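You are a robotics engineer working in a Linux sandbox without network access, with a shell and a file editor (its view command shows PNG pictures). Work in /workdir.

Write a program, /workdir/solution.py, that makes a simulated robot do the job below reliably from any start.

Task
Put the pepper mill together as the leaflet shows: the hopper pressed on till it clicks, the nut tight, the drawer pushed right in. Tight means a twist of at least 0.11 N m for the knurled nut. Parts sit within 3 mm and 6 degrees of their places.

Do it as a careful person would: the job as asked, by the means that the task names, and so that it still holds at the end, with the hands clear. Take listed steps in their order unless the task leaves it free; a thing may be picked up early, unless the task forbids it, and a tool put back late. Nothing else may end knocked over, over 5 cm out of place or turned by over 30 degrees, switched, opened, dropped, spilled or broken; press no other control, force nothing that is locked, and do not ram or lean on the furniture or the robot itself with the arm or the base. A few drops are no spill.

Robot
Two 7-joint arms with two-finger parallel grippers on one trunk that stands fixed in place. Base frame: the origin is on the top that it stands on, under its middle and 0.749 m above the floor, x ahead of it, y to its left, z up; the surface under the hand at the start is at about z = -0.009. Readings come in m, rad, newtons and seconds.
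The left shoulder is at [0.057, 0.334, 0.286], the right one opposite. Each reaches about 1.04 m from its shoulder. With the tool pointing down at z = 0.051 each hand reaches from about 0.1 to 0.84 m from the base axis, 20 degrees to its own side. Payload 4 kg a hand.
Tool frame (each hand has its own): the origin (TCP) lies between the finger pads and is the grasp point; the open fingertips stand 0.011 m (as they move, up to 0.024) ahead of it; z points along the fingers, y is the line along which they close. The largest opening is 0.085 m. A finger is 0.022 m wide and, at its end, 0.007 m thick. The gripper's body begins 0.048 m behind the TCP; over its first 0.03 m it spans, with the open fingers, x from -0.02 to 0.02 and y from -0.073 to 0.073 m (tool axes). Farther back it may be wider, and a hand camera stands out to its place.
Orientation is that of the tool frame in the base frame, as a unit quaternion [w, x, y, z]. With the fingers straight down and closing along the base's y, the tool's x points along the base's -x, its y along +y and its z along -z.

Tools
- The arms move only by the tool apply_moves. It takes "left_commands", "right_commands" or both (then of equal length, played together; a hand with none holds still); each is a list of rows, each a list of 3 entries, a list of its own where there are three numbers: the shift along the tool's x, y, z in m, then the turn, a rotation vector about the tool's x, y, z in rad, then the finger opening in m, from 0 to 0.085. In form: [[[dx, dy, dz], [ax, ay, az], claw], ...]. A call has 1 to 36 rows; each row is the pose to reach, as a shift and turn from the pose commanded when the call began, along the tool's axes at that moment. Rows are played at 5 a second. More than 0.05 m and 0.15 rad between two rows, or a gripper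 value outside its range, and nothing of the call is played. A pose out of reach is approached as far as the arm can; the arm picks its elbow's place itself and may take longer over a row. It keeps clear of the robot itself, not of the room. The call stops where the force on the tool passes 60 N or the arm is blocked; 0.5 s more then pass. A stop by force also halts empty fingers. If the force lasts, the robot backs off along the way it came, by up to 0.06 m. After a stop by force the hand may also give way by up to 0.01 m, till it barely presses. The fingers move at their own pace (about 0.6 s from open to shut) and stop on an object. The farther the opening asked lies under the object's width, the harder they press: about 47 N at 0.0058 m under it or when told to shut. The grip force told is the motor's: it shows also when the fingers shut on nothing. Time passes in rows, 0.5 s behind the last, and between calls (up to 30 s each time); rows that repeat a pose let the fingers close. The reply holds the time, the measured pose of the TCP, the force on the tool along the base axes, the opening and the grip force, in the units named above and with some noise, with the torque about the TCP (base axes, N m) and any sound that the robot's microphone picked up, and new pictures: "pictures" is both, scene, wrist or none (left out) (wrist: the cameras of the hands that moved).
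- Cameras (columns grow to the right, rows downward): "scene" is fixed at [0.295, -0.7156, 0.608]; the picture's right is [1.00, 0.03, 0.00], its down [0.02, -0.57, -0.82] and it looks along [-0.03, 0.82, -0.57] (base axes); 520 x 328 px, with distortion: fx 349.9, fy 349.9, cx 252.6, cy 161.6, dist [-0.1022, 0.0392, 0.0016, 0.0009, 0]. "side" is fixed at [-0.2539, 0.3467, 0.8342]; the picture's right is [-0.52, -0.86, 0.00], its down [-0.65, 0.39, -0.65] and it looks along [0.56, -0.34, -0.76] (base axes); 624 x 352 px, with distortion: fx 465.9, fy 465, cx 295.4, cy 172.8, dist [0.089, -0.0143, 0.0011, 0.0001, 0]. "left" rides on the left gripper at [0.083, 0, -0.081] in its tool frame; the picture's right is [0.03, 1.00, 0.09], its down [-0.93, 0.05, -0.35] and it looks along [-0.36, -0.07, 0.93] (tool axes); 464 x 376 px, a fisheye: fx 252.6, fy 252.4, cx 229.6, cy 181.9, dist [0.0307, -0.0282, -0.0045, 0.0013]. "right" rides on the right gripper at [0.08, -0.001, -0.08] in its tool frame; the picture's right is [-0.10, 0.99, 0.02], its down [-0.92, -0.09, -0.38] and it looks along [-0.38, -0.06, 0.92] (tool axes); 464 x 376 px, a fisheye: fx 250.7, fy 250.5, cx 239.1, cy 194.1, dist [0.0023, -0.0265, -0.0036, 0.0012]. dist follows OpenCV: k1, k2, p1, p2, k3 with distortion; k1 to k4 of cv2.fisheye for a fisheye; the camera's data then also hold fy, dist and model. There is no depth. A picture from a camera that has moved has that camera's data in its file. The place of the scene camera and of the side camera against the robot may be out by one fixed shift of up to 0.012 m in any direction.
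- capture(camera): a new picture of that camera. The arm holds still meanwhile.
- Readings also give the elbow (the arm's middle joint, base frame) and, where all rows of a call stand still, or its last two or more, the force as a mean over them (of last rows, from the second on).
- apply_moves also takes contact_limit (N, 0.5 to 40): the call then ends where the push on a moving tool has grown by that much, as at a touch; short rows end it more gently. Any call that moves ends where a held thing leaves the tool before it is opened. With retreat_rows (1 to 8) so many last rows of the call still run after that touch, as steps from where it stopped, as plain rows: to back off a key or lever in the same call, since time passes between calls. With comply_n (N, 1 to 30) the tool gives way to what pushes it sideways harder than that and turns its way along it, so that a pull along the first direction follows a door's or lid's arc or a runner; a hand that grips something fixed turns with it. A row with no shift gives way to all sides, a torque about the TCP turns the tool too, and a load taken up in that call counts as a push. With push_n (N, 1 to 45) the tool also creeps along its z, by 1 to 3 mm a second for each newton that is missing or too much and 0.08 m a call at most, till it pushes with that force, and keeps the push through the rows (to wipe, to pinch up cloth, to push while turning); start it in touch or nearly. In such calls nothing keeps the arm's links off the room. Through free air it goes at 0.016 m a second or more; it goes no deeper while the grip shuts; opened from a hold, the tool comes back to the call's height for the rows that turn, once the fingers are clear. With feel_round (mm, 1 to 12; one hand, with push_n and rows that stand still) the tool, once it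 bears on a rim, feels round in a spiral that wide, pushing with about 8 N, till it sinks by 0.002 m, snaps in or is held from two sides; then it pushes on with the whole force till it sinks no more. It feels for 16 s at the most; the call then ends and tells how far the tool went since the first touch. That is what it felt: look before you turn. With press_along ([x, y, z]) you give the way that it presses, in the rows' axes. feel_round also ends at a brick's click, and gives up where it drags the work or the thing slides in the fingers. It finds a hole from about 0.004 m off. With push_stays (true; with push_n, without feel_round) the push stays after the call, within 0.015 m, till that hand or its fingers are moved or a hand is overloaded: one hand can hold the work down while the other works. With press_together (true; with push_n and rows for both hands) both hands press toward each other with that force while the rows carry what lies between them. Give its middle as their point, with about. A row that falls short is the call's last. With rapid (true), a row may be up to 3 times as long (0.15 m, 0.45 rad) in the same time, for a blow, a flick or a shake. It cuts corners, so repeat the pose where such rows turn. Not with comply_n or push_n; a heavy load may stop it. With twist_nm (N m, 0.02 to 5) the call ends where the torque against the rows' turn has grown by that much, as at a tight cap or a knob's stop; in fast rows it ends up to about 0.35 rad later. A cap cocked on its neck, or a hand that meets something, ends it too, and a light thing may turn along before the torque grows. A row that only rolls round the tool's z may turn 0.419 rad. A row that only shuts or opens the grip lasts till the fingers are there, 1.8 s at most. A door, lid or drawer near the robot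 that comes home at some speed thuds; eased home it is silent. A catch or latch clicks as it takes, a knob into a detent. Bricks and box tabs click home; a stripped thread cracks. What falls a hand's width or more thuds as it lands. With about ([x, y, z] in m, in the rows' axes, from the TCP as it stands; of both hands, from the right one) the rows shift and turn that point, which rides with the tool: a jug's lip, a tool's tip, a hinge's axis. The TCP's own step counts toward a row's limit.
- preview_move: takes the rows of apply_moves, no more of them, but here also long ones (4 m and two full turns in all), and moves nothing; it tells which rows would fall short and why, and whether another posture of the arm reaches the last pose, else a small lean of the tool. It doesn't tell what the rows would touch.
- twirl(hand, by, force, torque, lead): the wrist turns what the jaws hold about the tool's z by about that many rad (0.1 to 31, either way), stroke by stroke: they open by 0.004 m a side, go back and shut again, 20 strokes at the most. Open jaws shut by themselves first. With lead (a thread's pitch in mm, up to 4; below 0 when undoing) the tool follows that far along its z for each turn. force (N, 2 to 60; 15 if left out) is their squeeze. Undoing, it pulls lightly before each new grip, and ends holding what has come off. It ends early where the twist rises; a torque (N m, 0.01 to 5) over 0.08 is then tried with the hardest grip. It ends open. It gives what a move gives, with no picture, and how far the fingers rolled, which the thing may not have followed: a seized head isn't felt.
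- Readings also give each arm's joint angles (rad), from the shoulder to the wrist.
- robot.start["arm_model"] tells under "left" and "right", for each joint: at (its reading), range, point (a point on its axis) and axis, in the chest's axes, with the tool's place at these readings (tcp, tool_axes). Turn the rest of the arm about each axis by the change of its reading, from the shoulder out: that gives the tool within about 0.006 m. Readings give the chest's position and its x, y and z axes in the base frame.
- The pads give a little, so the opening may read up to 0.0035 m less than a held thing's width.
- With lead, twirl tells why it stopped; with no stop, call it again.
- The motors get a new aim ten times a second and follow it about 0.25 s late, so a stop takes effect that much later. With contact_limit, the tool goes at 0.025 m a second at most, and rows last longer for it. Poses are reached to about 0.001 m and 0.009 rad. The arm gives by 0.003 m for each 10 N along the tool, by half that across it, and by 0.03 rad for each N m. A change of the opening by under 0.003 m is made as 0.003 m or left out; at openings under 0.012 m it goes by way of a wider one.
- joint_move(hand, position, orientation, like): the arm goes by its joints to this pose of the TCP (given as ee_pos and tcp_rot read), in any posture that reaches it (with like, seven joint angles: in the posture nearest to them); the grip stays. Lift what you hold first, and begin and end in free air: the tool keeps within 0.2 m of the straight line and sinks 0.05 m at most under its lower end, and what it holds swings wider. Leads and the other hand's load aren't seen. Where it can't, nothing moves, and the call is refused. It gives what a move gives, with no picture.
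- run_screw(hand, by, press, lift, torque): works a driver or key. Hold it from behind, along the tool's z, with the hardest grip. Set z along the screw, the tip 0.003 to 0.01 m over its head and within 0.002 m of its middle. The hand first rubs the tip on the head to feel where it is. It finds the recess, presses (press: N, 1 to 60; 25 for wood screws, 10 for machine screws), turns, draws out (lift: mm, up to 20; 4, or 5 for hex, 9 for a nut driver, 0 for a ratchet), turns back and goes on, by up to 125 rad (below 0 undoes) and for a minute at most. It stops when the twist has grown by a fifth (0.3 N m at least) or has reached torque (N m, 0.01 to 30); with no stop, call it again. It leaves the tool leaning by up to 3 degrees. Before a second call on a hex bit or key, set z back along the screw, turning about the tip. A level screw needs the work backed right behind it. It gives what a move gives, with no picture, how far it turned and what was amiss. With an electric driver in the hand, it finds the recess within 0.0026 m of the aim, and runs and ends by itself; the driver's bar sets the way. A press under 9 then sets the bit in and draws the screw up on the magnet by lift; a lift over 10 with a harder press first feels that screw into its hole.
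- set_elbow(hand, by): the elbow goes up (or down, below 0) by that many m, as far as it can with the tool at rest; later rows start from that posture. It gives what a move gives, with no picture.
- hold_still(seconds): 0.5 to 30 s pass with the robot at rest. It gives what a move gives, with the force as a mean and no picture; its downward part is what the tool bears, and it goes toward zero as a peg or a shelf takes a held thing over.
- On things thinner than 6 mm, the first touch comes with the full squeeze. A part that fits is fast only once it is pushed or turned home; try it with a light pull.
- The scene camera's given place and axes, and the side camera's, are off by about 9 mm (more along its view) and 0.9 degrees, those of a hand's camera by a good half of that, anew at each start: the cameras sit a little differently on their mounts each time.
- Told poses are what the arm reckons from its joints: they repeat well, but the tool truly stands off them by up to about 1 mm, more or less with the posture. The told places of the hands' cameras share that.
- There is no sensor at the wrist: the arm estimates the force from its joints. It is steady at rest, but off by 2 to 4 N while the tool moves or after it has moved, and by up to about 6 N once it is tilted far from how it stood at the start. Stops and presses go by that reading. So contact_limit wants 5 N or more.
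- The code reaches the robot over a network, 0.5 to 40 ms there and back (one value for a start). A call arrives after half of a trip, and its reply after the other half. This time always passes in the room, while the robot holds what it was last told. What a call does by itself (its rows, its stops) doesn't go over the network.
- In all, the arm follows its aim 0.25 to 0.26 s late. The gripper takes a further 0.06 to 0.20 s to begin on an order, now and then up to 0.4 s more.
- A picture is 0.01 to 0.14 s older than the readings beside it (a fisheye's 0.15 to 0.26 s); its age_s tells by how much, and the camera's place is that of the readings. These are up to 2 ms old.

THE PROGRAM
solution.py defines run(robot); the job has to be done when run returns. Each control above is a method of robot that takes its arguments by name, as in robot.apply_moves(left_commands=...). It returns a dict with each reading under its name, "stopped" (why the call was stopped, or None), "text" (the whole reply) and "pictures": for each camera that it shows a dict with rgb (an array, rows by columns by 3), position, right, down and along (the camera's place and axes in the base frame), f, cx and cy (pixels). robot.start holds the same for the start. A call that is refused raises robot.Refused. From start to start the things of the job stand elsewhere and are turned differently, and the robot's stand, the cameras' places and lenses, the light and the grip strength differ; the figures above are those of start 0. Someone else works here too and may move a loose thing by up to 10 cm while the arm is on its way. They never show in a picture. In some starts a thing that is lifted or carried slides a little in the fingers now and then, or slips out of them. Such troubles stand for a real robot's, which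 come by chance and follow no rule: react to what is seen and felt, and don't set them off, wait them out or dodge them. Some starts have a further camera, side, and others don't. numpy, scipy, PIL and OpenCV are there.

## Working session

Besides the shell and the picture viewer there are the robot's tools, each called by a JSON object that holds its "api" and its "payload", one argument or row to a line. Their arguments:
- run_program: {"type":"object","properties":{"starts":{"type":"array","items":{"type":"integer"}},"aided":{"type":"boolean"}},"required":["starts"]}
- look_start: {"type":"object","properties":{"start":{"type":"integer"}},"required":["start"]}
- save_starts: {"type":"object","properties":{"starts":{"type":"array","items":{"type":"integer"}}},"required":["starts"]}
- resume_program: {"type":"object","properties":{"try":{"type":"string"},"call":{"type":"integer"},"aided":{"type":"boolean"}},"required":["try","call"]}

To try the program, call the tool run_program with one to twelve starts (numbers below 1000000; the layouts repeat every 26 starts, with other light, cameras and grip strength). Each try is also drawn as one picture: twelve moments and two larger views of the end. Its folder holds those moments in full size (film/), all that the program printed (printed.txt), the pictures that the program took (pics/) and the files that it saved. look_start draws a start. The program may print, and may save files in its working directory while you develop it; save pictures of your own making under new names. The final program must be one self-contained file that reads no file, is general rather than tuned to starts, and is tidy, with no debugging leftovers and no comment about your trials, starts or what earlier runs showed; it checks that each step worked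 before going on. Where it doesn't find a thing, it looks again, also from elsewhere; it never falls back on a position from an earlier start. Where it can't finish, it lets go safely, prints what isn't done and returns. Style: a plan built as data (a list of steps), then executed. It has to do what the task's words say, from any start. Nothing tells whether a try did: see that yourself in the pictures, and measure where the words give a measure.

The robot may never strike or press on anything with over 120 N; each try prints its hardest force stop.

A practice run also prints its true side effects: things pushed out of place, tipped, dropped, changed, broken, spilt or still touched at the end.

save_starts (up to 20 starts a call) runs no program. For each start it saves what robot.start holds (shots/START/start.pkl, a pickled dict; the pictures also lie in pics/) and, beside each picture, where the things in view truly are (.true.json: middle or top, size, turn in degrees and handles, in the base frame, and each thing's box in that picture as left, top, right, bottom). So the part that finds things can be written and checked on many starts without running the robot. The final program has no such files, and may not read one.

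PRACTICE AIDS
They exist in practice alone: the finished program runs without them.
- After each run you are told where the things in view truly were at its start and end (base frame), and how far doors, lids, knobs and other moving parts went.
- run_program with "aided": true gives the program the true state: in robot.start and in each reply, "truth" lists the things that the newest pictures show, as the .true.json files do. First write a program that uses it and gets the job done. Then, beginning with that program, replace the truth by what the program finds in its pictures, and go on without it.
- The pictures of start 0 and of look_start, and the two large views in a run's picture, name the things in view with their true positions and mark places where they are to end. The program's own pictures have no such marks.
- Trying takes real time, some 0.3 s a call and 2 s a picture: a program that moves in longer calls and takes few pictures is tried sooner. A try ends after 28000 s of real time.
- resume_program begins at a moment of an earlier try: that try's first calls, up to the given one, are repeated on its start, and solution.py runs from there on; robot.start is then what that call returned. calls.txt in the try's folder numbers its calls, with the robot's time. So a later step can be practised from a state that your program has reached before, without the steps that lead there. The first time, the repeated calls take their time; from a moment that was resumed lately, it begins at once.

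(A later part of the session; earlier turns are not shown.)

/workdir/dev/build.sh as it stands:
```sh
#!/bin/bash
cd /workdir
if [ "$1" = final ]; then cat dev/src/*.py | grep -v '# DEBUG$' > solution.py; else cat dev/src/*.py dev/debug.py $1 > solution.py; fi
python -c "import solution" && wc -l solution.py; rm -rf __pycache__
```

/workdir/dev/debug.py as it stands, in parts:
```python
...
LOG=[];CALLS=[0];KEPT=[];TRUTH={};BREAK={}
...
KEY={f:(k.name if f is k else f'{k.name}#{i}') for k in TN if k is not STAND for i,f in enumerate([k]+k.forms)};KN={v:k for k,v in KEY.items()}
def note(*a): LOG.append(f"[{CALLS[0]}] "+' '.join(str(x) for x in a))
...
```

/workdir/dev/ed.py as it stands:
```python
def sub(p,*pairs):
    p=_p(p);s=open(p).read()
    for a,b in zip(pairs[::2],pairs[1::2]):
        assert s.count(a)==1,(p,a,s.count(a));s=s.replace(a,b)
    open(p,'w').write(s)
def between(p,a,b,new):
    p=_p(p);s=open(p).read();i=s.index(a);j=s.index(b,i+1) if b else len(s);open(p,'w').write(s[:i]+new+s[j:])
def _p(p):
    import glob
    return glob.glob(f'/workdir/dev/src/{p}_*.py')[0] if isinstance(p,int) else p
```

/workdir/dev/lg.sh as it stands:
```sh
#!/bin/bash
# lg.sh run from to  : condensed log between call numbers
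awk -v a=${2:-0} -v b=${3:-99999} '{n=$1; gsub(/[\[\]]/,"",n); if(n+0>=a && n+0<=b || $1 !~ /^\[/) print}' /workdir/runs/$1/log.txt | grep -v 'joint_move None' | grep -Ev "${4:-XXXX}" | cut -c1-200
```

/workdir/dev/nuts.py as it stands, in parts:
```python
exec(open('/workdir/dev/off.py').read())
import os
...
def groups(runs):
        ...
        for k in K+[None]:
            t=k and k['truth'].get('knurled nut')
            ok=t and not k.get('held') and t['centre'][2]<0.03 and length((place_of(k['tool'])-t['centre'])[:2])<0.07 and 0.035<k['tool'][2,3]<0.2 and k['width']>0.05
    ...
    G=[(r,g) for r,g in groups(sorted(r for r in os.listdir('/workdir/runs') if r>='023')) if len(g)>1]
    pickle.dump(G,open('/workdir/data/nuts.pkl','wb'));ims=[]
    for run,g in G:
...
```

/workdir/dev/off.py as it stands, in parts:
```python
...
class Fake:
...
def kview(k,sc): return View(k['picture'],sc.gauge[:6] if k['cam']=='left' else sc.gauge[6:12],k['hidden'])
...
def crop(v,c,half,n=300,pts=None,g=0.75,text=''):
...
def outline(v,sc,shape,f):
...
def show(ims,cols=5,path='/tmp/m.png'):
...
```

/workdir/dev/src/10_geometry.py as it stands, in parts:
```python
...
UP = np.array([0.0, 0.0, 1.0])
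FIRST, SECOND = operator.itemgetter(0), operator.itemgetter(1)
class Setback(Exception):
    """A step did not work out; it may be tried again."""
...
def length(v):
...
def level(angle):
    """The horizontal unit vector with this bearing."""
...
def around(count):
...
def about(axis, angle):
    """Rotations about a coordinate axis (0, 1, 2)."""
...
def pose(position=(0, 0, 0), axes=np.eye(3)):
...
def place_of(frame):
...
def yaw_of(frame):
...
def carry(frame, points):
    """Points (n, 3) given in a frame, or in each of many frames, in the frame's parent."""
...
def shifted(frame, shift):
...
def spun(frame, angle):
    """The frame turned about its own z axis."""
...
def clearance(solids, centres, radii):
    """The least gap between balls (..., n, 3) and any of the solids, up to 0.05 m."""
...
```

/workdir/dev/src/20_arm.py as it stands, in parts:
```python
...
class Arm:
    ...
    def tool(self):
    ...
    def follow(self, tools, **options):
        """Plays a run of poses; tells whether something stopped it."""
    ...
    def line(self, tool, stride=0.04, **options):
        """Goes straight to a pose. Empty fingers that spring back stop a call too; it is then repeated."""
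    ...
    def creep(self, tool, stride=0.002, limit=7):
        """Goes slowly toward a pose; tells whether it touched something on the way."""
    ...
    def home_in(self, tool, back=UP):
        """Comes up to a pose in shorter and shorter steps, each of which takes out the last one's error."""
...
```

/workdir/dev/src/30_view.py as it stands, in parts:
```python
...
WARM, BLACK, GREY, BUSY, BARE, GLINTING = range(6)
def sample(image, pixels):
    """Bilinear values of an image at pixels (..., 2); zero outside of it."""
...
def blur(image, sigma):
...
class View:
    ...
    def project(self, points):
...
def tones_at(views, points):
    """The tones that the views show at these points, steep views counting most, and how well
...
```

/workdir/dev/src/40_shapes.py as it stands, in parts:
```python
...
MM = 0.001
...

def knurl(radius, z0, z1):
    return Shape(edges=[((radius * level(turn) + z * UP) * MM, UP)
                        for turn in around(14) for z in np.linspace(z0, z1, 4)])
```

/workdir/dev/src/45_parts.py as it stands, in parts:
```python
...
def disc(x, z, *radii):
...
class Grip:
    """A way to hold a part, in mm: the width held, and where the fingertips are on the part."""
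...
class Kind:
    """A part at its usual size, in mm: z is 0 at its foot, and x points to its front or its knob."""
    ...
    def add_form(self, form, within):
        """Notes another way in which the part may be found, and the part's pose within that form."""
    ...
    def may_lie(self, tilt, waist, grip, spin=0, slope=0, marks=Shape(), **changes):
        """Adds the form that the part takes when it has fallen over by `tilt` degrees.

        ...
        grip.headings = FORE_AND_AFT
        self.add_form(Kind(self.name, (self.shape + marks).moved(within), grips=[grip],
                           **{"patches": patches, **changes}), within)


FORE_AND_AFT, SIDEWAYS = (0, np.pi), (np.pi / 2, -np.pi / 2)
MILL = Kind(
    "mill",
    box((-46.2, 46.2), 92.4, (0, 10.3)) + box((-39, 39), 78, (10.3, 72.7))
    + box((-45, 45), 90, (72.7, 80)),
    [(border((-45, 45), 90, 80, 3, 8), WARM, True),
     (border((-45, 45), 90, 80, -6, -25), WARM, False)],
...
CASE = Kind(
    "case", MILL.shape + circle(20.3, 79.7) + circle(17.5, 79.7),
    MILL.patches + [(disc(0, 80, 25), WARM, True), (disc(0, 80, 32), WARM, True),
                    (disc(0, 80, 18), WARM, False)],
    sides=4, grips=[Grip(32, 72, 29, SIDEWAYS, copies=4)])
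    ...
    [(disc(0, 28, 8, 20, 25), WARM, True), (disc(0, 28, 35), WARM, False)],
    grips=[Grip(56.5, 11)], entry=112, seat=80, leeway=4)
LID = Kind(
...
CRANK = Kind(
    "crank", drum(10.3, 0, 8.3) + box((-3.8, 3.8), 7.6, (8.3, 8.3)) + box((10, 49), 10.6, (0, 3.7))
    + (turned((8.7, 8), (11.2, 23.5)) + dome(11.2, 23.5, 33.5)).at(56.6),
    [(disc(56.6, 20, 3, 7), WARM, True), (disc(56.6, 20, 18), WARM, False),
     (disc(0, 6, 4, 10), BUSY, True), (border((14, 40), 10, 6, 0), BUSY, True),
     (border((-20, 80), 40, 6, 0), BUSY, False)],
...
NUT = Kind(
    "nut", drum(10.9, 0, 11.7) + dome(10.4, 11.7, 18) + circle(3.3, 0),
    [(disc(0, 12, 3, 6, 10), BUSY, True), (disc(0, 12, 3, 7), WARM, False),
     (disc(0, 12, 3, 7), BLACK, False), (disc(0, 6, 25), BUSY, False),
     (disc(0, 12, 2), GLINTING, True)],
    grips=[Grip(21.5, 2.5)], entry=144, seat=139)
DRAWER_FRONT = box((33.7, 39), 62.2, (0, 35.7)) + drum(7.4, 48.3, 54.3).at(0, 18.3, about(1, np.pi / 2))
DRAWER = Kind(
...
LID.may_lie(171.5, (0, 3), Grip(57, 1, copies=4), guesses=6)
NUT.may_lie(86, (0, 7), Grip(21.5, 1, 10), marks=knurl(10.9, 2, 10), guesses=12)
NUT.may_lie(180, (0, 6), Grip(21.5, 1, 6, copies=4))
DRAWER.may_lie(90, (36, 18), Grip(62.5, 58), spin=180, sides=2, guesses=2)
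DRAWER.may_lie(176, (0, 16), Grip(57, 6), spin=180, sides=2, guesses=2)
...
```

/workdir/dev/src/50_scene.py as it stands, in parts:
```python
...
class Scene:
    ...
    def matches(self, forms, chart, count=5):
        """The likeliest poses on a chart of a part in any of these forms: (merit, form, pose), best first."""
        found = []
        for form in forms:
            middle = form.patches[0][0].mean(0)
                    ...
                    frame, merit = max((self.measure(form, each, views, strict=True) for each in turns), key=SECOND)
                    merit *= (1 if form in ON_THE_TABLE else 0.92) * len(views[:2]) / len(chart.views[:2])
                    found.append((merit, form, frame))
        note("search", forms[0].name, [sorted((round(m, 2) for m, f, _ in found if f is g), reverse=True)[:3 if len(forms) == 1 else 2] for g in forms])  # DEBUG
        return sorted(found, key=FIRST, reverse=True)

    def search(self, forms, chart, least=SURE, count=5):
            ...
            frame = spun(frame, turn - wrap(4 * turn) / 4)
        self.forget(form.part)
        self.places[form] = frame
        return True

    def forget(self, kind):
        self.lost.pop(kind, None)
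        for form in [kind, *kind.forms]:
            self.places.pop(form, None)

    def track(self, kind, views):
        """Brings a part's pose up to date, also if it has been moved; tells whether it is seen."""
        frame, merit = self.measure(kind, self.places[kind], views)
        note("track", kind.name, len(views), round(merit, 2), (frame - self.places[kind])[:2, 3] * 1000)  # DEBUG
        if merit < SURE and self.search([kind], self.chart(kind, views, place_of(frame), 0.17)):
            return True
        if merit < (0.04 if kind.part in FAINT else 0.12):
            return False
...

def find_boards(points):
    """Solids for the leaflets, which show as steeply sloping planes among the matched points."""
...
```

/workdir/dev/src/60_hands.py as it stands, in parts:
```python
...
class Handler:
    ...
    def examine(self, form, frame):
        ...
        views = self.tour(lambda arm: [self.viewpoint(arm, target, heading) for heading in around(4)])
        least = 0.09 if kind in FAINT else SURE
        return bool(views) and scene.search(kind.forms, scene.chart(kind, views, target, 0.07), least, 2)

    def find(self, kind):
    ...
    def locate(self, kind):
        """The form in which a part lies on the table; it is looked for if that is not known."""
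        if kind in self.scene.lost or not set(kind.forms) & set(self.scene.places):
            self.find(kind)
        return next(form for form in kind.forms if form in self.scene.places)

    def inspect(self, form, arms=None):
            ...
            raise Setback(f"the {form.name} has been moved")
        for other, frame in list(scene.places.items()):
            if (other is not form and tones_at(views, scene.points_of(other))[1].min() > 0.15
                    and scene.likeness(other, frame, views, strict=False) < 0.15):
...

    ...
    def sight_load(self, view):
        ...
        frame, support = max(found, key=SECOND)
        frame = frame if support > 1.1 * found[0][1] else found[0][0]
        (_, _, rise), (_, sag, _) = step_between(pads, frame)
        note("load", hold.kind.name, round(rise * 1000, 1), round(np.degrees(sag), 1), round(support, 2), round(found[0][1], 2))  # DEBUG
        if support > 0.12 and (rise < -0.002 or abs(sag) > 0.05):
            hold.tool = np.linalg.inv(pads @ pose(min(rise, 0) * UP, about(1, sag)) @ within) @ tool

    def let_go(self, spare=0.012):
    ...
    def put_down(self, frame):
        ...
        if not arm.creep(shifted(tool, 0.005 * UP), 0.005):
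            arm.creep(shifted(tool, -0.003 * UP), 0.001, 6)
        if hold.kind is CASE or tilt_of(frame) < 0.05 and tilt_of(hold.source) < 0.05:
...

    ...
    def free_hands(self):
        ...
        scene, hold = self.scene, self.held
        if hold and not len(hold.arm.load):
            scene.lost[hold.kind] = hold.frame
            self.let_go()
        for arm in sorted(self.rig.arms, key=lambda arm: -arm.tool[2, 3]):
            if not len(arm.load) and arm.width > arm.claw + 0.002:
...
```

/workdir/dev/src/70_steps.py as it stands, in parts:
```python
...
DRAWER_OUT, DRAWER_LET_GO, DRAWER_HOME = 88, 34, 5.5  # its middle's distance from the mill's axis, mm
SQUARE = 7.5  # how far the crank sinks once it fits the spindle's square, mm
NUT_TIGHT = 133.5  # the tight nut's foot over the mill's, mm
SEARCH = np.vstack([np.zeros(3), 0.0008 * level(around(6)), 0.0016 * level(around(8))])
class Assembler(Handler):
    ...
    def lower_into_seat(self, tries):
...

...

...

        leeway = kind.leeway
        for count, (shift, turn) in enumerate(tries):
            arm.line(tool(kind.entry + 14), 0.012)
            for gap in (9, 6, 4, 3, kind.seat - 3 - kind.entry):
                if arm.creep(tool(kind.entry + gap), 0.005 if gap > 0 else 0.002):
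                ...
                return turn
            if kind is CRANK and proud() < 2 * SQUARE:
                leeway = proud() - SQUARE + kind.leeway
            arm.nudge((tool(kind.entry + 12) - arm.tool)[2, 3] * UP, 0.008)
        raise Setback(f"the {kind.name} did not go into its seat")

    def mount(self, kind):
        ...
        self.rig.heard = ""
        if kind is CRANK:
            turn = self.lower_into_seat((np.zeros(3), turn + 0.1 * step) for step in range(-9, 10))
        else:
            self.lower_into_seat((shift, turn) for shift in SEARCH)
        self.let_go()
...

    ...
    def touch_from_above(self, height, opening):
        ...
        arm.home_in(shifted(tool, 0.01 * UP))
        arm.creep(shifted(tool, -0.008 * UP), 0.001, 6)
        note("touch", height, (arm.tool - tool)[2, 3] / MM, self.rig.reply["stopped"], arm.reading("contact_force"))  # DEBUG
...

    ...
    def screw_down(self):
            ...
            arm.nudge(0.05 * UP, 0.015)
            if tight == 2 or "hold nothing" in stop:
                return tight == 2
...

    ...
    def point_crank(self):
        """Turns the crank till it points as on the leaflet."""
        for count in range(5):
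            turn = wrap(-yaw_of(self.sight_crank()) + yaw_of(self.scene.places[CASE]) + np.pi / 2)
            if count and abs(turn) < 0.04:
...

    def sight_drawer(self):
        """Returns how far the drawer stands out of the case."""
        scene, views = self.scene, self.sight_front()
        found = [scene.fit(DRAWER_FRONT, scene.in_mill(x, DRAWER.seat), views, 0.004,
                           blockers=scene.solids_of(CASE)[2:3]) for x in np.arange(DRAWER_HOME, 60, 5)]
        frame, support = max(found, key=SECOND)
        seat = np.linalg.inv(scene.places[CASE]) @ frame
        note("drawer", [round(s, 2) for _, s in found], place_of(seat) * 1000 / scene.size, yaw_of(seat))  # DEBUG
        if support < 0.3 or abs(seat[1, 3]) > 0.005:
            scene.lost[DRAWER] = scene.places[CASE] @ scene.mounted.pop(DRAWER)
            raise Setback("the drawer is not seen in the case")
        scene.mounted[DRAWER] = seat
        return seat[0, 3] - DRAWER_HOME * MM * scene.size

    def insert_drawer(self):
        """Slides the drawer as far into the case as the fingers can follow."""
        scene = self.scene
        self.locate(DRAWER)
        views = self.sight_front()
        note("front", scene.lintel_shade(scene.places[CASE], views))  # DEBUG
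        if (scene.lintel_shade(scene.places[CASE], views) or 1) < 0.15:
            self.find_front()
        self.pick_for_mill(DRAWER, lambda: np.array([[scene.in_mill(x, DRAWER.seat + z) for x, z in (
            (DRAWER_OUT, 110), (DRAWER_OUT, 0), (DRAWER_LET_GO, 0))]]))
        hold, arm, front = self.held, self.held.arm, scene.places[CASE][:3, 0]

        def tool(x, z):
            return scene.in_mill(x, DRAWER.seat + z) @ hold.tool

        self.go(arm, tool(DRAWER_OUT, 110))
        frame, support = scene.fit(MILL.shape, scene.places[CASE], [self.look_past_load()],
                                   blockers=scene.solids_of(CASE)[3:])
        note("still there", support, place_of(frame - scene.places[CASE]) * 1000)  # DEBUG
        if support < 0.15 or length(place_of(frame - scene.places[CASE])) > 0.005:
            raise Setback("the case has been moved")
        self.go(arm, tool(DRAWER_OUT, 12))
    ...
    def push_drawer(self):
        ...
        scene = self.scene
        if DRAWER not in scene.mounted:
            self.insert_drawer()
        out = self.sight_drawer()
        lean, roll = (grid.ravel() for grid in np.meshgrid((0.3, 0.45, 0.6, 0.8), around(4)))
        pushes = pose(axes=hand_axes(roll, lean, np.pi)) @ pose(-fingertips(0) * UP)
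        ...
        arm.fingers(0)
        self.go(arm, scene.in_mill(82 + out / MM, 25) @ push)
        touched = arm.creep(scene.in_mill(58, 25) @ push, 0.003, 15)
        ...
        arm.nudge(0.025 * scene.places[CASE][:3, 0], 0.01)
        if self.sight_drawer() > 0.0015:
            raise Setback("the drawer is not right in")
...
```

```bash
cd /workdir && cat > /tmp/e.py <<'E'
exec(open('/workdir/dev/ed.py').read())
sub(45,'''        self.add_form(Kind(self.name, (self.shape + marks).moved(within), grips=[grip],
                           **{"patches": patches, **changes}), within)
''','''        self.add_form(Kind(self.name, (self.shape + marks).moved(within), grips=[grip],
                           **{"patches": patches, **changes}), within)
        return self.forms[-1]
''',
'''NUT.may_lie(86, (0, 7), Grip(21.5, 1, 10), marks=knurl(10.9, 2, 10), guesses=12)
NUT.may_lie(180, (0, 6), Grip(21.5, 1, 6, copies=4))
''','''NUT_ON_ITS_SIDE = NUT.may_lie(88, (0, 7), Grip(21.5, 1, 10))
NUT_UPSIDE_DOWN = NUT.may_lie(180, (0, 6), Grip(21.5, 1, 6, copies=4), patches=[
    (disc(0, 18, 1), GREY, True), (disc(0, 18, 8), BLACK, False), (disc(0, 18, 8), WARM, False),
    (disc(0, 6, 25), BUSY, False)])
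''','entry=112, seat=80, leeway=4','entry=112, seat=80, leeway=6')
between(40,'\n\ndef knurl',None,'')
sub(50,'''def find_boards(points):''','''def lie_of_nut(views, foot):
    """The form and the turn of the nut: upside down it shows its bore on top, on its side its knurl."""
    grid, turns = np.mgrid[-9:9.1:0.5, -9:9.1:0.5, 0:1].T[0], around(36)[:18]
    top, window = foot + (grid + 18.5 * UP) * MM, np.exp(-0.5 * (length(grid) / 4) ** 2)
    phases = np.multiply.outer(grid @ level(turns + np.pi / 2).T, 2 * np.pi / np.array([2.6, 3, 3.5, 4.1]))
    ripples = []
    for view in views:
        light = np.log(sample(np.float32(view.rgb.mean(-1)), view.project(top)) + 6)
        fine = (light - blur(light, 2)).clip(-0.1, 0.1) * window / window.sum()
        ripples.append(np.abs(np.tensordot(fine, np.exp(1j * phases))).max(1))
    ripple = np.mean(ripples, 0)
    note("  lie", round(float(tones_at(views, top)[0][window > 0.2][:, BLACK].max()), 2), round(ripple.max() - np.median(ripple), 4))  # DEBUG
    if tones_at(views, top[window > 0.2])[0][:, BLACK].max() > 0.7:
        return NUT_UPSIDE_DOWN, 0.0
    return NUT_ON_ITS_SIDE if ripple.max() - np.median(ripple) > 0.0065 else NUT, turns[ripple.argmax()]


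def find_boards(points):''',
'''                    merit *= (1 if form in ON_THE_TABLE else 0.92) * len(views[:2]) / len(chart.views[:2])
                    found.append((merit, form, frame))
''','''                    merit *= (1 if form in ON_THE_TABLE else 0.92) * len(views[:2]) / len(chart.views[:2])
                    if form is CASE or clearance(mill, self.points_of(form, frame), 0) > -0.006:
                        found.append((merit, form, frame))
''','''        found = []
        for form in forms:''','''        found, mill = [], self.solids_of(CASE) if CASE in self.places else []
        for form in forms:''',
'''        self.forget(form.part)
        self.places[form] = frame
        return True

''','''        self.forget(form.part)
        self.places[form] = frame
        return True

    def form_of(self, kind):
        return next((form for form in kind.forms if form in self.places), None)

    def settle_nut(self, views):
        """Notes how the nut lies, from close views of it."""
        foot = place_of(self.places.pop(self.form_of(NUT)))
        form, turn = lie_of_nut(views, foot)
        fits = [self.fit(form.shape, guess, views, free=(0, 1)) for guess in pose(foot, about(2, turn + around(2)))]
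        note("  settle", KEY[form], [(round(np.degrees(yaw_of(f))), round(s, 2)) for f, s in fits])  # DEBUG
        self.places[form] = max(fits, key=SECOND)[0]

''')
sub(60,'''        least = 0.09 if kind in FAINT else SURE
        return bool(views) and scene.search(kind.forms, scene.chart(kind, views, target, 0.07), least, 2)
''','''        least = 0.065 if kind in FAINT else SURE
        if not views or not scene.search(kind.forms, scene.chart(kind, views, target, 0.07), least, 2):
            return False
        if kind is NUT:
            scene.settle_nut(views)
        return True
''','''        if kind in self.scene.lost or not set(kind.forms) & set(self.scene.places):
            self.find(kind)
        return next(form for form in kind.forms if form in self.scene.places)
''','''        if kind in self.scene.lost or not self.scene.form_of(kind):
            self.find(kind)
        return self.scene.form_of(kind)
''','''        for other, frame in list(scene.places.items()):
''','''        if form is NUT and lie_of_nut(views, place_of(scene.places[NUT]))[0] is not NUT:
            if self.examine(NUT, scene.places[NUT]) and NUT not in scene.places:
                raise Setback("the nut does not stand upright")
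        for other, frame in list(scene.places.items()):
''','''        frame = frame if support > 1.1 * found[0][1] else found[0][0]
''','''        frame = frame if support > 1.15 * found[0][1] else found[0][0]
''','''        if support > 0.12 and (rise < -0.002 or abs(sag) > 0.05):
            hold.tool = np.linalg.inv(pads @ pose(min(rise, 0) * UP, about(1, sag)) @ within) @ tool
''','''        if support > 0.22:
            change = pose(rise * (rise < -0.003) * UP, about(1, sag * (abs(sag) > 0.05)))
            hold.tool = np.linalg.inv(pads @ change @ within) @ tool
''','arm.creep(shifted(tool, -0.003 * UP), 0.001, 6)','arm.creep(shifted(tool, -0.008 * UP), 0.001, 6)',
'''        if hold and not len(hold.arm.load):
''','''        if hold and (not len(hold.arm.load) or hold.tries < -1):
''')
sub(70,'''SQUARE = 7.5  # how far the crank sinks once it fits the spindle's square, mm
''','''THREAD, SQUARE = 12.5, 7.5  # their lengths on the spindle, mm
''','''        leeway = kind.leeway
''','''        leeway, shoulders = kind.leeway, []
''','''            if kind is CRANK and proud() < 2 * SQUARE:
                leeway = proud() - SQUARE + kind.leeway
''','''            if kind is CRANK:
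                shoulders.append(proud() - THREAD * (proud() > SQUARE + THREAD / 2))
                leeway = np.percentile(shoulders, 75) - SQUARE + kind.leeway
''','kind.seat - 3 - kind.entry','kind.seat - 6 - kind.entry',
'''"hold nothing" in stop''','''"nothing" in stop''',
'''        for count in range(5):
            turn = wrap''','''        if NUT not in self.scene.mounted:
            raise Setback("there is no nut to turn the crank by")
        for count in range(5):
            turn = wrap''')
between(70,'    def sight_drawer','        views = self.sight_front()\n        note("front"','''    def sight_drawer(self):
        """Notes where the drawer is in the case, if it is; returns how far it stands out, in mm."""
        scene, views, found = self.scene, self.sight_front(), []
        for x in np.arange(DRAWER_HOME, 72, 5):
            guess = scene.in_mill(46, DRAWER.seat) @ pose(axes=about(1, 0.1 * (x > 46))) @ pose(((x - 46) * MM, 0, 0))
            found.append(scene.fit(DRAWER_FRONT, guess, views, 0.004, blockers=scene.solids_of(CASE)[2:3]))
        frame, support = max(found, key=SECOND)
        seat = np.linalg.inv(scene.places[CASE]) @ frame
        note("drawer", [round(s, 2) for _, s in found], place_of(seat) * 1000 / scene.size, yaw_of(seat))  # DEBUG
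        if support > 0.27 and abs(seat[1, 3]) < 0.006:
            scene.forget(DRAWER)
            scene.mounted[DRAWER] = seat
        elif DRAWER in scene.mounted:
            scene.lost[DRAWER] = scene.places[CASE] @ scene.mounted.pop(DRAWER)
            raise Setback("the drawer is not seen in the case")
        return seat[0, 3] / MM - DRAWER_HOME * scene.size

    def check_case(self):
        """Makes sure, looking past the held part, that the case stands where it did."""
        scene = self.scene
        frame, support = scene.fit(MILL.shape, scene.places[CASE], [self.look_past_load()],
                                   blockers=scene.solids_of(CASE)[3:])
        note("still there", support, place_of(frame - scene.places[CASE]) * 1000)  # DEBUG
        if support < 0.15 or length(place_of(frame - scene.places[CASE])) > 0.005:
            raise Setback("the case has moved")

    def insert_drawer(self):
        """Slides the drawer as far into the case as the fingers can follow."""
        scene = self.scene
        if DRAWER in scene.lost:
            self.sight_drawer()
        if DRAWER in scene.mounted:
            return
        self.locate(DRAWER)
''')
between(70,'        frame, support = scene.fit(MILL.shape, scene.places[CASE], [self.look_past_load()],\n                                   blockers=scene.solids_of(CASE)[3:])\n        note("still there", support, place_of(frame - scene.places[CASE]) * 1000)  # DEBUG\n        if support < 0.15 or length(place_of(frame - scene.places[CASE])) > 0.005:\n            raise Setback("the case has been moved")','        self.let_go()\n        scene.mounted[DRAWER] = np','''        self.check_case()
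        self.go(arm, tool(DRAWER_OUT, 12))
        self.look_past_load()
        try:
            arm.home_in(tool(78, 7))
            arm.creep(tool(78, -3), 0.001, 6)
            floor = max((arm.tool - tool(78, 0))[2, 3] / MM, 0)
            note("floor", (arm.tool - tool(78, 0))[2, 3] / MM, self.rig.reply["stopped"] is not None)  # DEBUG
            for lift in (1, 3, -1, 5):
                arm.home_in(tool(78, floor + lift))
                if not arm.creep(tool(DRAWER_LET_GO, floor + lift), 0.003):
                    break
                note("stuck", lift, (np.linalg.inv(scene.places[CASE]) @ hold.frame)[:3, 3] * 1000)  # DEBUG
                arm.line(tool(78, floor + lift), 0.005)
            else:
                raise Setback("the drawer does not slide in")
            self.check_case()
        except Setback:
            if len(arm.load):
                arm.line(tool(DRAWER_OUT, 2), 0.005)
            raise
''')
sub(70,'''        if DRAWER not in scene.mounted:
            self.insert_drawer()
        out = self.sight_drawer()
''','''        self.insert_drawer()
        out = self.sight_drawer()
''','self.go(arm, scene.in_mill(82 + out / MM, 25) @ push)','self.go(arm, scene.in_mill(82 + out, 25 - 7 * (out > 40)) @ push)','self.sight_drawer() > 0.0015','self.sight_drawer() > 1.5')
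E
python /tmp/e.py && dev/build.sh; cat > /tmp/a.py <<'E'
exec(open('/workdir/dev/off.py').read())
G=pickle.load(open('/workdir/data/nuts.pkl','rb'));ims=[]
for run,g in G:
    t=g[0]['truth']['knurled nut'];A=Assembler(Fake());sc=A.scene;sc.gauge[:]=g[0]['gauge'];V=[kview(k,sc) for k in g];LOG.clear()
    if len(g)==2 and t['tilt']<5: continue
    ok=sc.search(NUT.forms,sc.chart(NUT,V,t['centre'],0.07),0.065,2)
    if ok: sc.settle_nut(V);f=sc.form_of(NUT);e=(carry(sc.pose_of(f),[0.009*UP])[0]-t['centre'])*1000
    print(run[9:],t['tilt'],*[l[4:].replace('search nut','') for l in LOG],ok and e.round())
    if ok and 60<t['tilt']<120: ims+=[crop(v,t['centre'],0.022,160,[(outline(v,sc,f.shape,sc.places[f]),(0,255,0)),(v.project(carry(sc.pose_of(f),[0*UP])),(0,0,255))],g=1) for v in V]
show(ims,8)
E
python /tmp/a.py
```

```text
2250 solution.py
9 0  [[0.26, 0.01], [0.07, 0.0], [0.08, 0.03]]   lie 0.6 0.0041   settle nut [(0, 0.39), (-180, 0.4)] [-1.  0.  2.]
9 0  [[0.28], [0.15], [0.11, 0.05]]   lie 0.46 0.0008   settle nut [(110, 0.4), (-70, 0.4)] [-0. -0.  1.]
0 0  [[0.16], [0.04], [0.06, 0.03]]   lie 0.37 0.0009   settle nut [(0, 0.24), (-180, 0.24)] [0. 1. 1.]
1 0  [[0.12, 0.02], [0.08, 0.01], [0.02, 0.0]]   lie 0.0 0.0015   settle nut [(30, 0.26), (-150, 0.26)] [0. 1. 0.]
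2 0  [[0.21], [0.1], [0.12, 0.01]]   lie 0.0 0.0011   settle nut [(100, 0.37), (-80, 0.36)] [-1. -1.  1.]
3 0  [[0.3, 0.0], [0.1, 0.0], [0.11, 0.03]]   lie 0.39 0.0006   settle nut [(30, 0.34), (-150, 0.35)] [ 0. -1. -0.]
3 0  [[0.19], [0.11], [0.09, 0.05]]   lie 0.13 0.0013   settle nut [(90, 0.31), (-90, 0.33)] [ 1.  1. -0.]
4 0  [[0.35], [0.18], [0.17, 0.01]]   lie 0.24 0.002   settle nut [(100, 0.52), (-80, 0.52)] [-1. -1.  2.]
5 0  [[0.23], [0.14], [0.13, 0.03]]   lie 0.02 0.001   settle nut [(90, 0.36), (-90, 0.36)] [1. 1. 0.]
7 0  [[0.14], [0.1], [0.0, 0.0]]   lie 0.0 0.0013   settle nut [(100, 0.13), (-80, 0.15)] [-3.  0.  1.]
11 0  [[0.04, 0.03], [0.03, 0.02], [0.02, 0.01]] False
13 0  [[0.16, 0.0], [0.06, 0.0], [0.06, 0.05]]   lie 0.0 0.0009   settle nut [(100, 0.29), (-80, 0.29)] [-1.  2.  1.]
16 0  [[0.22], [0.07], [0.04, 0.02]]   lie 0.0 0.0009   settle nut [(90, 0.36), (-90, 0.35)] [-1.  0. -0.]
24 0  [[0.28], [0.11], [0.05, 0.03]]   lie 0.27 0.0016   settle nut [(70, 0.43), (-110, 0.43)] [-0. -0.  0.]
10 0  [[0.34, 0.0], [0.19, 0.0], [0.1, 0.03]]   lie 0.15 0.0015   settle nut [(100, 0.45), (-80, 0.46)] [ 1. -1.  2.]
12 0  [[0.2, 0.01], [0.06, 0.0], [0.06, 0.03]]   lie 0.13 0.0013   settle nut [(110, 0.28), (-70, 0.29)] [-1. -1.  1.]
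15 0  [[0.24, 0.01], [0.1, 0.0], [0.02, 0.01]]   lie 0.0 0.0015   settle nut [(130, 0.32), (-50, 0.32)] [-1. -0.  1.]
15 86  [[0.11, 0.0], [0.11, 0.01], [0.03, 0.0]]   lie 0.14 0.0154   settle nut#2 [(60, 0.26), (-120, 0.16)] [0. 1. 1.]
18 0  [[0.25, 0.0], [0.1], [0.12, 0.06]]   lie 0.94 0.0021   settle nut#3 [(0, 0.17), (-180, 0.17)] [ 2.  1. -1.]
19 0  [[0.4], [0.25], [0.14, 0.03]]   lie 0.0 0.0012   settle nut [(90, 0.35), (-90, 0.35)] [-0. -1.  1.]
20 0  [[0.21, 0.09], [0.07, 0.04], [0.05, 0.04]]   lie 0.0 0.0009   settle nut [(0, 0.24), (180, 0.24)] [-0.  1.  1.]
20 180  [[0.06], [0.04], [0.26, 0.0]]   lie 1.0 0.0009   settle nut#3 [(0, 0.29), (-180, 0.29)] [ 1. -1. -1.]
20 180  [[0.12, 0.03], [0.06, 0.03], [0.37, 0.03]]   lie 1.0 0.0015   settle nut#3 [(0, 0.41), (-180, 0.41)] [ 0. -1. -1.]
1 0  [[0.17, 0.01], [0.08, 0.01], [0.01, 0.0]]   lie 0.01 0.0004   settle nut [(20, 0.16), (-160, 0.17)] [-0.  2. -1.]
1 180  [[0.1, 0.01], [0.04, 0.0], [0.28, 0.04]]   lie 1.0 0.0012   settle nut#3 [(0, 0.32), (-180, 0.31)] [ 1.  2. -2.]
1 180  [[0.06, 0.0], [0.06, 0.0], [0.31, 0.05]]   lie 1.0 0.002   settle nut#3 [(0, 0.33), (180, 0.33)] [-1.  1. -2.]
1 180  [[0.07, 0.01], [0.06, 0.01], [0.34, 0.0]]   lie 1.0 0.0015   settle nut#3 [(0, 0.37), (-180, 0.37)] [ 0.  0. -2.]
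1 180  [[0.09, 0.0], [0.05, 0.0], [0.36, 0.03]]   lie 1.0 0.0026   settle nut#3 [(0, 0.4), (180, 0.41)] [-0.  0. -2.]
1 90  [[0.19, 0.0], [0.1, 0.0], [0.09, 0.05]]   lie 0.32 0.0168   settle nut#2 [(70, 0.15), (-110, 0.22)] [-1.  0. -1.]
1 90  [[0.13, 0.0], [0.11, 0.01], [0.02, 0.0]]   lie 0.03 0.019   settle nut#2 [(70, 0.21), (-110, 0.27)] [-1.  1. -1.]
1 90  [[0.14, 0.0], [0.14, 0.01], [0.0, 0.0]]   lie 0.08 0.0221   settle nut#2 [(70, 0.19), (-110, 0.27)] [-1.  0. -1.]
```

View /tmp/m.png

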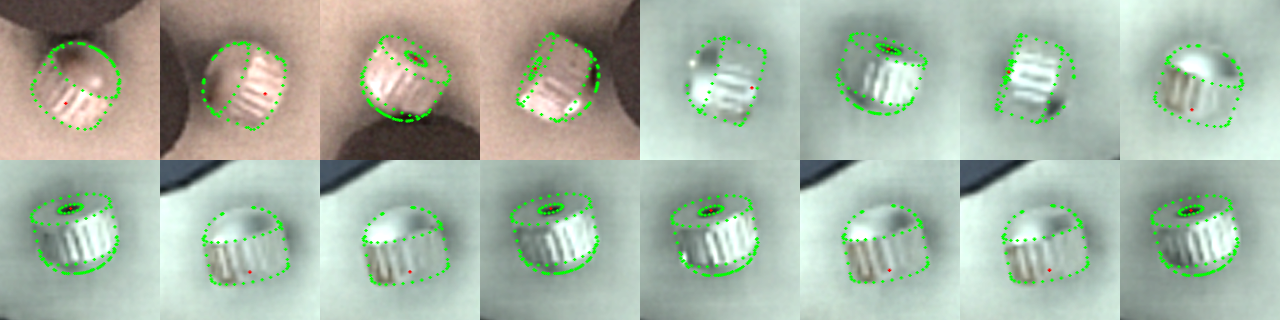

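```bash
cd /workdir && cat > /tmp/e.py <<'E'
exec(open('/workdir/dev/ed.py').read())
between(50,'def lie_of_nut','def find_boards','''def stripes(views, middle):
    """The bearing of the knurl's lines on a level patch about a point; None if it shows none."""
    grid, turns = np.mgrid[-9:9.1:0.5, -9:9.1:0.5, 0:1].T[0], around(36)[:18]
    window, ripple = np.exp(-0.5 * (length(grid) / 4) ** 2), np.zeros(len(turns))
    phases = np.multiply.outer(grid @ level(turns + np.pi / 2).T, 2 * np.pi / np.array([2.6, 3, 3.5, 4.1]))
    for view in views:
        light = np.log(sample(np.float32(view.rgb.mean(-1)), view.project(middle + grid * MM)) + 6)
        fine = (light - blur(light, 2)).clip(-0.1, 0.1) * window / window.sum()
        ripple += np.abs(np.tensordot(fine, np.exp(1j * phases))).max(1) / len(views)
    note("  stripes", round(ripple.max() - np.median(ripple), 4))  # DEBUG
    return turns[ripple.argmax()] if ripple.max() - np.median(ripple) > 0.007 else None


''')
between(50,'    def settle_nut','    def forget','''    def settle_nut(self, views):
        """Tells from close views how the nut lies: on its side, it shows its knurl on top."""
        foot = place_of(self.places.pop(self.form_of(NUT)))
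        turn = stripes(views, foot + 0.0185 * UP)
        guesses = ([(NUT, 0), (NUT_UPSIDE_DOWN, 0)] if turn is None
                   else [(NUT_ON_ITS_SIDE, turn), (NUT_ON_ITS_SIDE, turn + np.pi)])
        found = [(*self.measure(form, spun(pose(foot), yaw), views), form) for form, yaw in guesses]
        note("  settle", [(KEY[k], round(np.degrees(yaw_of(f))), round(s, 2)) for f, s, k in found])  # DEBUG
        frame, _, form = max(found, key=SECOND)
        self.places[form] = frame
        return form

''')
sub(60,'''        if form is NUT and lie_of_nut(views, place_of(scene.places[NUT]))[0] is not NUT:
            if self.examine(NUT, scene.places[NUT]) and NUT not in scene.places:
                raise Setback("the nut does not stand upright")
''','''        if form is NUT and scene.settle_nut(views) is not NUT:
            self.examine(NUT, before)
            raise Setback("the nut does not seem to stand upright")
''')
E
python /tmp/e.py && dev/build.sh; python /tmp/a.py | sed 's/.*stripes//' | cut -c1-90 | paste - - | column -t -s $'\t' | head -20
```

```text
2250 solution.pybash: column: command not found
```

{"api": "run_program", "payload": {
  "starts": [1,9],
  "aided": true
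}}

```text
start 1: the program ran to its end; ended at 1401 s after 774 calls; force stops 0; side effects: none; picture: runs/033_start1/film.png
truly, at the start (base frame, m): pepper mill case middle [0.128, 0.125, 0.035], turned -134.0 degrees; grinder spindle middle [0.148, -0.064, 0.047], turned -67.0 degrees; burr ring middle [0.24, 0.499, 0.005], turned -100.0 degrees; hopper lid middle [0.315, 0.02, 0.001], turned 100.0 degrees; crank middle [0.221, -0.196, 0.012], turned 151.0 degrees; pepper drawer middle [0.326, 0.149, 0.013], turned 84.0 degrees; brass hopper middle [0.292, 0.292, 0.012], turned -1.0 degrees; knurled nut middle [0.159, 0.209, 0.004], turned 117.0 degrees; pepper mill leaflet middle [0.525, -0.001, 0.139], turned -98.0 degrees; spindle block middle [0.148, -0.064, 0.005], turned -120.0 degrees
truly, at the end (base frame, m): pepper mill case middle [0.164, 0.083, 0.035], turned 45.0 degrees; grinder spindle middle [0.165, 0.083, 0.092], turned -44.0 degrees; burr ring middle [0.165, 0.083, 0.075], turned -125.0 degrees; hopper lid middle [0.165, 0.083, 0.114], turned 42.0 degrees; crank middle [0.187, 0.103, 0.135], turned 44.0 degrees; pepper drawer middle [0.176, 0.072, 0.023], turned 45.0 degrees; brass hopper middle [0.164, 0.083, 0.092], turned -31.0 degrees; knurled nut middle [0.166, 0.083, 0.138], turned 63.0 degrees
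the hopper on the case: the part slipped out of the right hand
The pepper mill is put together.

start 9: the program ran to its end; ended at 1520 s after 922 calls; force stops 0; side effects: none; picture: runs/033_start9/film.png
truly, at the start (base frame, m): pepper mill case middle [0.347, -0.052, 0.034], turned 20.0 degrees; grinder spindle middle [0.524, -0.046, 0.046], turned -134.0 degrees; burr ring middle [0.216, -0.021, 0.004], turned 103.0 degrees; hopper lid middle [0.465, -0.232, -0.001], turned -54.0 degrees; crank middle [0.362, -0.203, 0.01], turned 66.0 degrees; pepper drawer middle [0.241, -0.109, 0.012], turned 117.0 degrees; brass hopper middle [0.117, -0.15, 0.01], turned -109.0 degrees; knurled nut middle [0.248, 0.028, 0.003], turned -104.0 degrees; pepper mill leaflet middle [0.431, 0.21, 0.135], turned -6.0 degrees; spindle block middle [0.524, -0.046, 0.004], turned -11.0 degrees; brass finial middle [0.612, -0.048, 0.004], turned 52.0 degrees; brass finial middle [0.646, -0.081, 0.004], turned 17.0 degrees; pillar candle middle [0.723, 0.038, 0.024], turned 23.0 degrees; brass finial middle [0.698, -0.054, 0.004], turned -1.0 degrees; wide pane middle [0.77, -0.049, 0.056], turned 92.0 degrees
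truly, at the end (base frame, m): pepper mill case middle [0.335, -0.021, 0.034], turned 24.0 degrees; grinder spindle middle [0.336, -0.021, 0.09], turned 116.0 degrees; burr ring middle [0.335, -0.022, 0.074], turned 41.0 degrees; hopper lid middle [0.335, -0.022, 0.113], turned -123.0 degrees; crank middle [0.362, -0.008, 0.134], turned 26.0 degrees; pepper drawer middle [0.341, -0.036, 0.022], turned 24.0 degrees; brass hopper middle [0.335, -0.021, 0.091], turned -87.0 degrees; knurled nut middle [0.336, -0.021, 0.137], turned 73.0 degrees
the drawer in its opening: the case has moved
the drawer in its opening: the case has moved
the drawer right in: the drawer is not seen in the case
the drawer right in: the drawer is not seen in the case
the drawer right in: the drawer is not seen in the case
The pepper mill is put together.
```

```bash
cd /workdir && python /tmp/a.py | sed 's/.*stripes//; s/settle//; s/[(),]//g' | tr -d "'" | tr '\n' ';' | cut -c1-1800; echo; dev/lg.sh 033_start1 500 9999 'err case|stray|hover|load |track|hold |bias|in hand' | cut -c1-150; dev/lg.sh 033_start9 0 9999 'stray|hover|track case 1 0.[3-6]|hold |bias' | sed -n '/drawer in its/,$p' | cut -c1-170; tail -3 runs/033_start9/calls.txt
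```

```text
 0.0041    [nut 0 0.32 nut#3 0 0.06] [-1.  0.  2.]; 0.0008    [nut -4 0.32 nut#3 -2 0.21] [-0. -0.  1.]; 0.0009    [nut 5 0.16 nut#3 -4 0.0] [0. 1. 1.]; 0.0015    [nut -8 0.18 nut#3 -4 0.05] [0. 1. 0.]; 0.0011    [nut -5 0.21 nut#3 5 0.09] [-1. -1.  1.]; 0.0006    [nut -8 0.31 nut#3 -1 0.08] [ 0. -1. -0.]; 0.0013    [nut -9 0.21 nut#3 -1 0.07] [ 1.  1. -0.]; 0.002    [nut -12 0.38 nut#3 0 0.19] [-1. -1.  2.]; 0.001    [nut -9 0.23 nut#3 -1 0.15] [1. 1. 0.]; 0.0013    [nut 1 0.08 nut#3 -4 0.0] [-3.  0.  1.];11 0  [[0.04 0.03] [0.03 0.02] [0.02 0.01]] False; 0.0009    [nut -2 0.17 nut#3 -2 0.0] [-1.  2.  1.]; 0.0009    [nut 5 0.22 nut#3 2 0.0] [-1.  0. -0.]; 0.0016    [nut -27 0.29 nut#3 -1 0.07] [-0. -1.  0.]; 0.0015    [nut -19 0.35 nut#3 0 0.19] [ 1. -1.  2.]; 0.0013    [nut -2 0.2 nut#3 2 0.07] [-1. -1.  1.]; 0.0015    [nut -7 0.25 nut#3 0 0.0] [-1. -1.  1.]; 0.0154    [nut#2 55 0.22 nut#2 -119 0.12] [0. 1. 1.]; 0.0021    [nut -1 0.31 nut#3 0 0.14] [ 1. -0.  0.]; 0.0012    [nut -27 0.24 nut#3 10 0.08] [-0. -1.  1.]; 0.0009    [nut -1 0.15 nut#3 3 0.03] [-0.  1.  1.]; 0.0009    [nut 0 0.04 nut#3 4 0.28] [ 1. -1. -1.]; 0.0015    [nut -1 0.14 nut#3 0 0.41] [ 0. -1. -1.]; 0.0004    [nut 4 0.11 nut#3 -4 0.01] [-1.  2. -1.]; 0.0012    [nut 2 0.15 nut#3 8 0.31] [ 1.  2. -2.]; 0.002    [nut -5 0.08 nut#3 -5 0.33] [-1.  1. -2.]; 0.0015    [nut 0 0.11 nut#3 1 0.37] [ 0.  0. -2.]; 0.0026    [nut -1 0.18 nut#3 0 0.4] [-0.  0. -2.]; 0.0168    [nut#2 74 0.15 nut#2 -110 0.2] [-1.  0. -1.]; 0.019    [nut#2 72 0.15 nut#2 -106 0.27] [-0.  0. -1.]; 0.0221    [nut#2 75 0.18 nut#2 -105 0.29] [-1.  0. -1.];

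[502] search nut [[0.19, 0.01, 0.01]]
[502]   err nut [-2.46  4.31 -0.59] 
[508] grip nut 21.1 21.5 [-0.2   0.08  0.42]
[520] grip nut 20.9 21.5 [0.19 0.09 0.42]
[539] lower nut [0. 0. 0.] 0.0 0.1 [-0.03  0.39] [-2.3 -2.6 -0.5]
[541] == the nut tight 880.6 541
[550] crank [0.35, 0.35, 0.35, 0.35, 0.1, 0.09] [-78.65   8.62]
[550] post 0.20625607666384638 [[-0.71, -0.71, -0.07], [0.23, 0.13, 0.14]] (array([ 0.04,  1.11,  0.  ,  2.01, -0.75,  1.52, -0.02]), 0.48257963050588
[570] twirl None 12.008 [ 0.1 -0.9 -2.1] [0.01 0.01] 
[582] twirl None 12.008 [ 0.  -0.8 -1.7] [0.   0.01] 
[594] twirl None 12.008 [-1.   1.4 -1.8] [-0.   -0.01] 
[606]   > twirl the twist at the wrist rose to the torque asked for []  1129.2
[606] twirl the twist at the wrist rose to the torque asked for 2.199 [-1.4  2.  -0.4] [-0.01 -0.01] 
[617]   > twirl the twist at the wrist rose to the torque asked for []  1151.8
[617] twirl the twist at the wrist rose to the torque asked for 0.14 [-1.9  0.4  0.3] [-0.01  0.  ] 
[637] touch 151.5 0.9673508860129632 stopped in row 13 (right hand): the force on the tool changed by as much as was asked; the commanded pose now lie
[638] == the crank pointing as on the leaflet 1190.7 638
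[647] crank [0.24, 0.24, 0.24, 0.23, 0.09, 0.09] [65.45  2.28]
[669] crank [0.27, 0.27, 0.27, 0.26, 0.1, 0.1] [38.96  4.03]
[691] crank [0.21, 0.21, 0.14, 0.12, 0.09, 0.09] [43.83  5.06]
[691] == the drawer in its opening 1272.3 691
[702] front 0.6818163864786778
[717]   err drawer [-0.15  0.16  0.41] 0.1
[723] grip drawer 62.9 62.6 [-0.44 -0.06 -0.4 ]
[729] still there 0.3010273785160662 [ 2.42 -1.93 -0.  ]
[738] floor -0.6184968655845724 True
[744] still there 0.4676598725442929 [ 2.14 -3.56 -0.  ]
[746] == the drawer right in 1353.9 746
[757] drawer [0.23, 0.23, 0.15, 0.13, 0.23, 0.46, 0.46, 0.21, 0.1, 0.1, 0.11, 0.09, 0.08, 0.05] [33.94 -0.54 10.  ] -0.005840524943273651
[762] pushed False [ 3.6 -1.9  2.4] 
[771] drawer [0.27, 0.22, 0.15, 0.11, 0.12, 0.1, 0.14, 0.13, 0.1, 0.05, 0.04, 0.04, 0.04, 0.02] [ 3.53 -0.13 10.  ] -0.004668650386248447
[771] == the hands clear 1392.4 771
[774] cpu 76.937811035
[607] == the drawer in its opening 1074.6 607
[618]   err case [1.18 0.57 0.23] -0.5
[618] front 1.0736899965690117
[627] track drawer 2 0.44 [ 1.91 -1.09]
[630] track drawer 1 0.7 [-0.38  0.78]
[630]   err drawer [ 0.16 -0.21  0.93] -0.5
[636] grip drawer 56.8 57.1 [0.53 0.28 0.04]
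[657] track drawer 2 0.52 [-0.92  0.39]
[661] track drawer 1 0.58 [-0.2   0.16]
[661]   err drawer [-1.11  0.45  0.29] -0.2
[667] grip drawer 62.3 62.6 [ 0.36  0.76 -0.14]
[672]   in hand 79 drawer [ 0.18 -0.58  0.75] tilt 0
[672] load drawer -0.2 -0.1 0.56 0.56
[672] still there 0.5196158903899245 [-2.19  0.16  0.  ]
[676]   in hand 80 drawer [ 0.07 -1.16  0.68] tilt 0
[676] load drawer 0.1 -0.3 0.55 0.55
[681] floor -0.9601563157345672 False
[687]   in hand 81 drawer [ 0.42 -1.13  0.38] tilt 0
[687] load drawer -0.1 -1.6 0.36 0.36
[687] still there 0.4004343420483355 [-4.36 10.53  0.  ]
[688] !! the case has moved
[688] == the drawer in its opening 1187.8 688
[708]   err case [ 1.94 -7.1   0.22] 0.3
[708] front -0.30065035014829233
[726]   err case [ 0.92 -0.38  0.21] 0.1
[726] shades [0.9352087373889734, 0.032612753186478625, -0.06962158782316889, 0.06839916052953207]
[726]   err case [ 0.92 -0.38  0.21] 0.1
[740] track drawer 2 0.6 [-0.15  0.77]
[743] track drawer 1 0.59 [-0.19 -0.17]
[743]   err drawer [-1.35  0.71  0.29] -0.2
[749] grip drawer 62.3 62.6 [ 0.1  -0.22  0.26]
[754]   in hand 92 drawer [ 0.31 -0.15  0.58] tilt 0
[754] load drawer 0.1 -0.1 0.56 0.56
[754] still there 0.5382636332694698 [-2.47  0.52  0.  ]
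[758]   in hand 93 drawer [ 0.06 -0.5   0.69] tilt 0
[758] load drawer 0.3 -0.1 0.58 0.58
[763] floor -0.43357054134338796 False
[769]   in hand 94 drawer [-0.27 -0.73 -0.23] tilt 0
[769] load drawer 0.2 -0.4 0.38 0.38
[769] still there 0.3908791104795605 [-2.8   6.51  0.  ]
[770] !! the case has moved
[770] == the drawer in its opening 1304.4 770
[789] track case 1 0.17 [ 0.07 -0.28]
[789] search case [[0.19, 0.09, 0.01]]
[789]   err case [0.9  0.44 0.21] -0.2
[789] front 1.1271388690926
[802] track drawer 2 0.59 [-0.17 -0.63]
[805] track drawer 1 0.58 [-0.04  0.41]
[805]   err drawer [-1.32  0.5   0.31] 0.5
[811] grip drawer 62.3 62.6 [-0.08 -0.1  -0.61]
[816]   in hand 101 drawer [ 1.38 -0.7  -0.18] tilt 0
[816] load drawer 0.3 -0.2 0.59 0.59
[816] still there 0.5026483234319662 [-1.95  0.53 -0.  ]
[820]   in hand 102 drawer [ 1.02 -0.22 -0.16] tilt 0
[820] load drawer 0.1 -0.3 0.61 0.61
[825] floor -1.0120906771636726 False
[831]   in hand 103 drawer [ 0.92 -0.89 -0.4 ] tilt 0
[831] load drawer 0.1 -1.0 0.39 0.38
[831] still there 0.39511511149369105 [-3.6   2.72  0.  ]
[833] == the drawer right in 1393.2 833
[843]   err case [0.76 0.05 0.2 ] -0.1
[843] drawer [0.17, 0.19, 0.2, 0.17, 0.15, 0.23, 0.31, 0.34, 0.19, 0.12, 0.12, 0.11, 0.13, 0.11] [39.92  1.63 10.  ] -0.047938845083278336
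[851] pushed False [ 4.  -4.2  6.8] 
[863] track case 1 0.27 [0.16 2.45]
[863]   err case [ 3.16 -6.25  0.2 ] 0.2
[863] drawer [0.26, 0.26, 0.14, 0.12, 0.11, 0.12, 0.14, 0.15, 0.11, 0.08, 0.08, 0.06, 0.06, 0.06] [ 5.28  1.58 10.  ] -0.03708681375213019
[863] !! the drawer is not seen in the case
[863] == the drawer right in 1446.5 863
[869]   err case [ 2.68 -6.22  0.2 ] 0.1
[869] drawer [0.29, 0.29, 0.14, 0.11, 0.11, 0.12, 0.14, 0.15, 0.09, 0.08, 0.07, 0.06, 0.06, 0.05] [ 5.41  1.56 10.  ] -0.029681849313490032
[875]   err case [ 3.84 -5.74  0.21] 0.2
[875] drawer [0.22, 0.23, 0.12, 0.12, 0.14, 0.14, 0.14, 0.14, 0.12, 0.08, 0.07, 0.07, 0.06, 0.05] [ 5.95  0.54 10.  ] -0.03049271554608123
[875] !! the drawer is not seen in the case
[875] == the drawer right in 1456.4 875
[881]   err case [ 2.79 -5.83  0.22] 0.1
[881] drawer [0.29, 0.28, 0.12, 0.12, 0.11, 0.12, 0.15, 0.16, 0.1, 0.08, 0.08, 0.06, 0.05, 0.06] [ 5.4   1.99 10.  ] -0.04219727436356923
[887]   err case [ 3.25 -5.58  0.23] 0.3
[887] drawer [0.26, 0.26, 0.13, 0.12, 0.1, 0.12, 0.14, 0.15, 0.13, 0.09, 0.07, 0.07, 0.06, 0.06] [ 5.66  1.53 10.  ] -0.03875838346921289
[887] !! the drawer is not seen in the case
[887] == the drawer right in 1465.3 887
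[893]   err case [ 2.71 -5.91  0.23] 0.2
[893] drawer [0.28, 0.27, 0.13, 0.11, 0.11, 0.12, 0.15, 0.14, 0.12, 0.11, 0.08, 0.07, 0.06, 0.05] [ 5.53  1.67 10.  ] -0.03251842455232553
[899] track case 1 0.18 [-0.75  3.03]
[899] search case [[0.13, 0.12, 0.08]]
[899]   err case [0.04 0.04 0.23] 0.1
[899] drawer [0.43, 0.29, 0.27, 0.13, 0.14, 0.11, 0.13, 0.08, 0.15, 0.09, 0.09, 0.07, 0.06, 0.06] [ 6.43  0.11 10.  ] -0.003004696809639083
[907] pushed False [ 3.1 -0.8 -1.4] 
[919]   err case [ 2.23 -3.48  0.23] 0.0
[919] drawer [0.35, 0.25, 0.14, 0.17, 0.12, 0.13, 0.16, 0.2, 0.1, 0.08, 0.07, 0.07, 0.07, 0.05] [ 2.28 -0.24 10.  ] 0.001790014511528136
[919] == the hands clear 1511.5 919
[922] cpu 60.187583392
920 1515.2 s apply_moves
921 1518.7 s apply_moves
922 1519.6 s apply_moves
```

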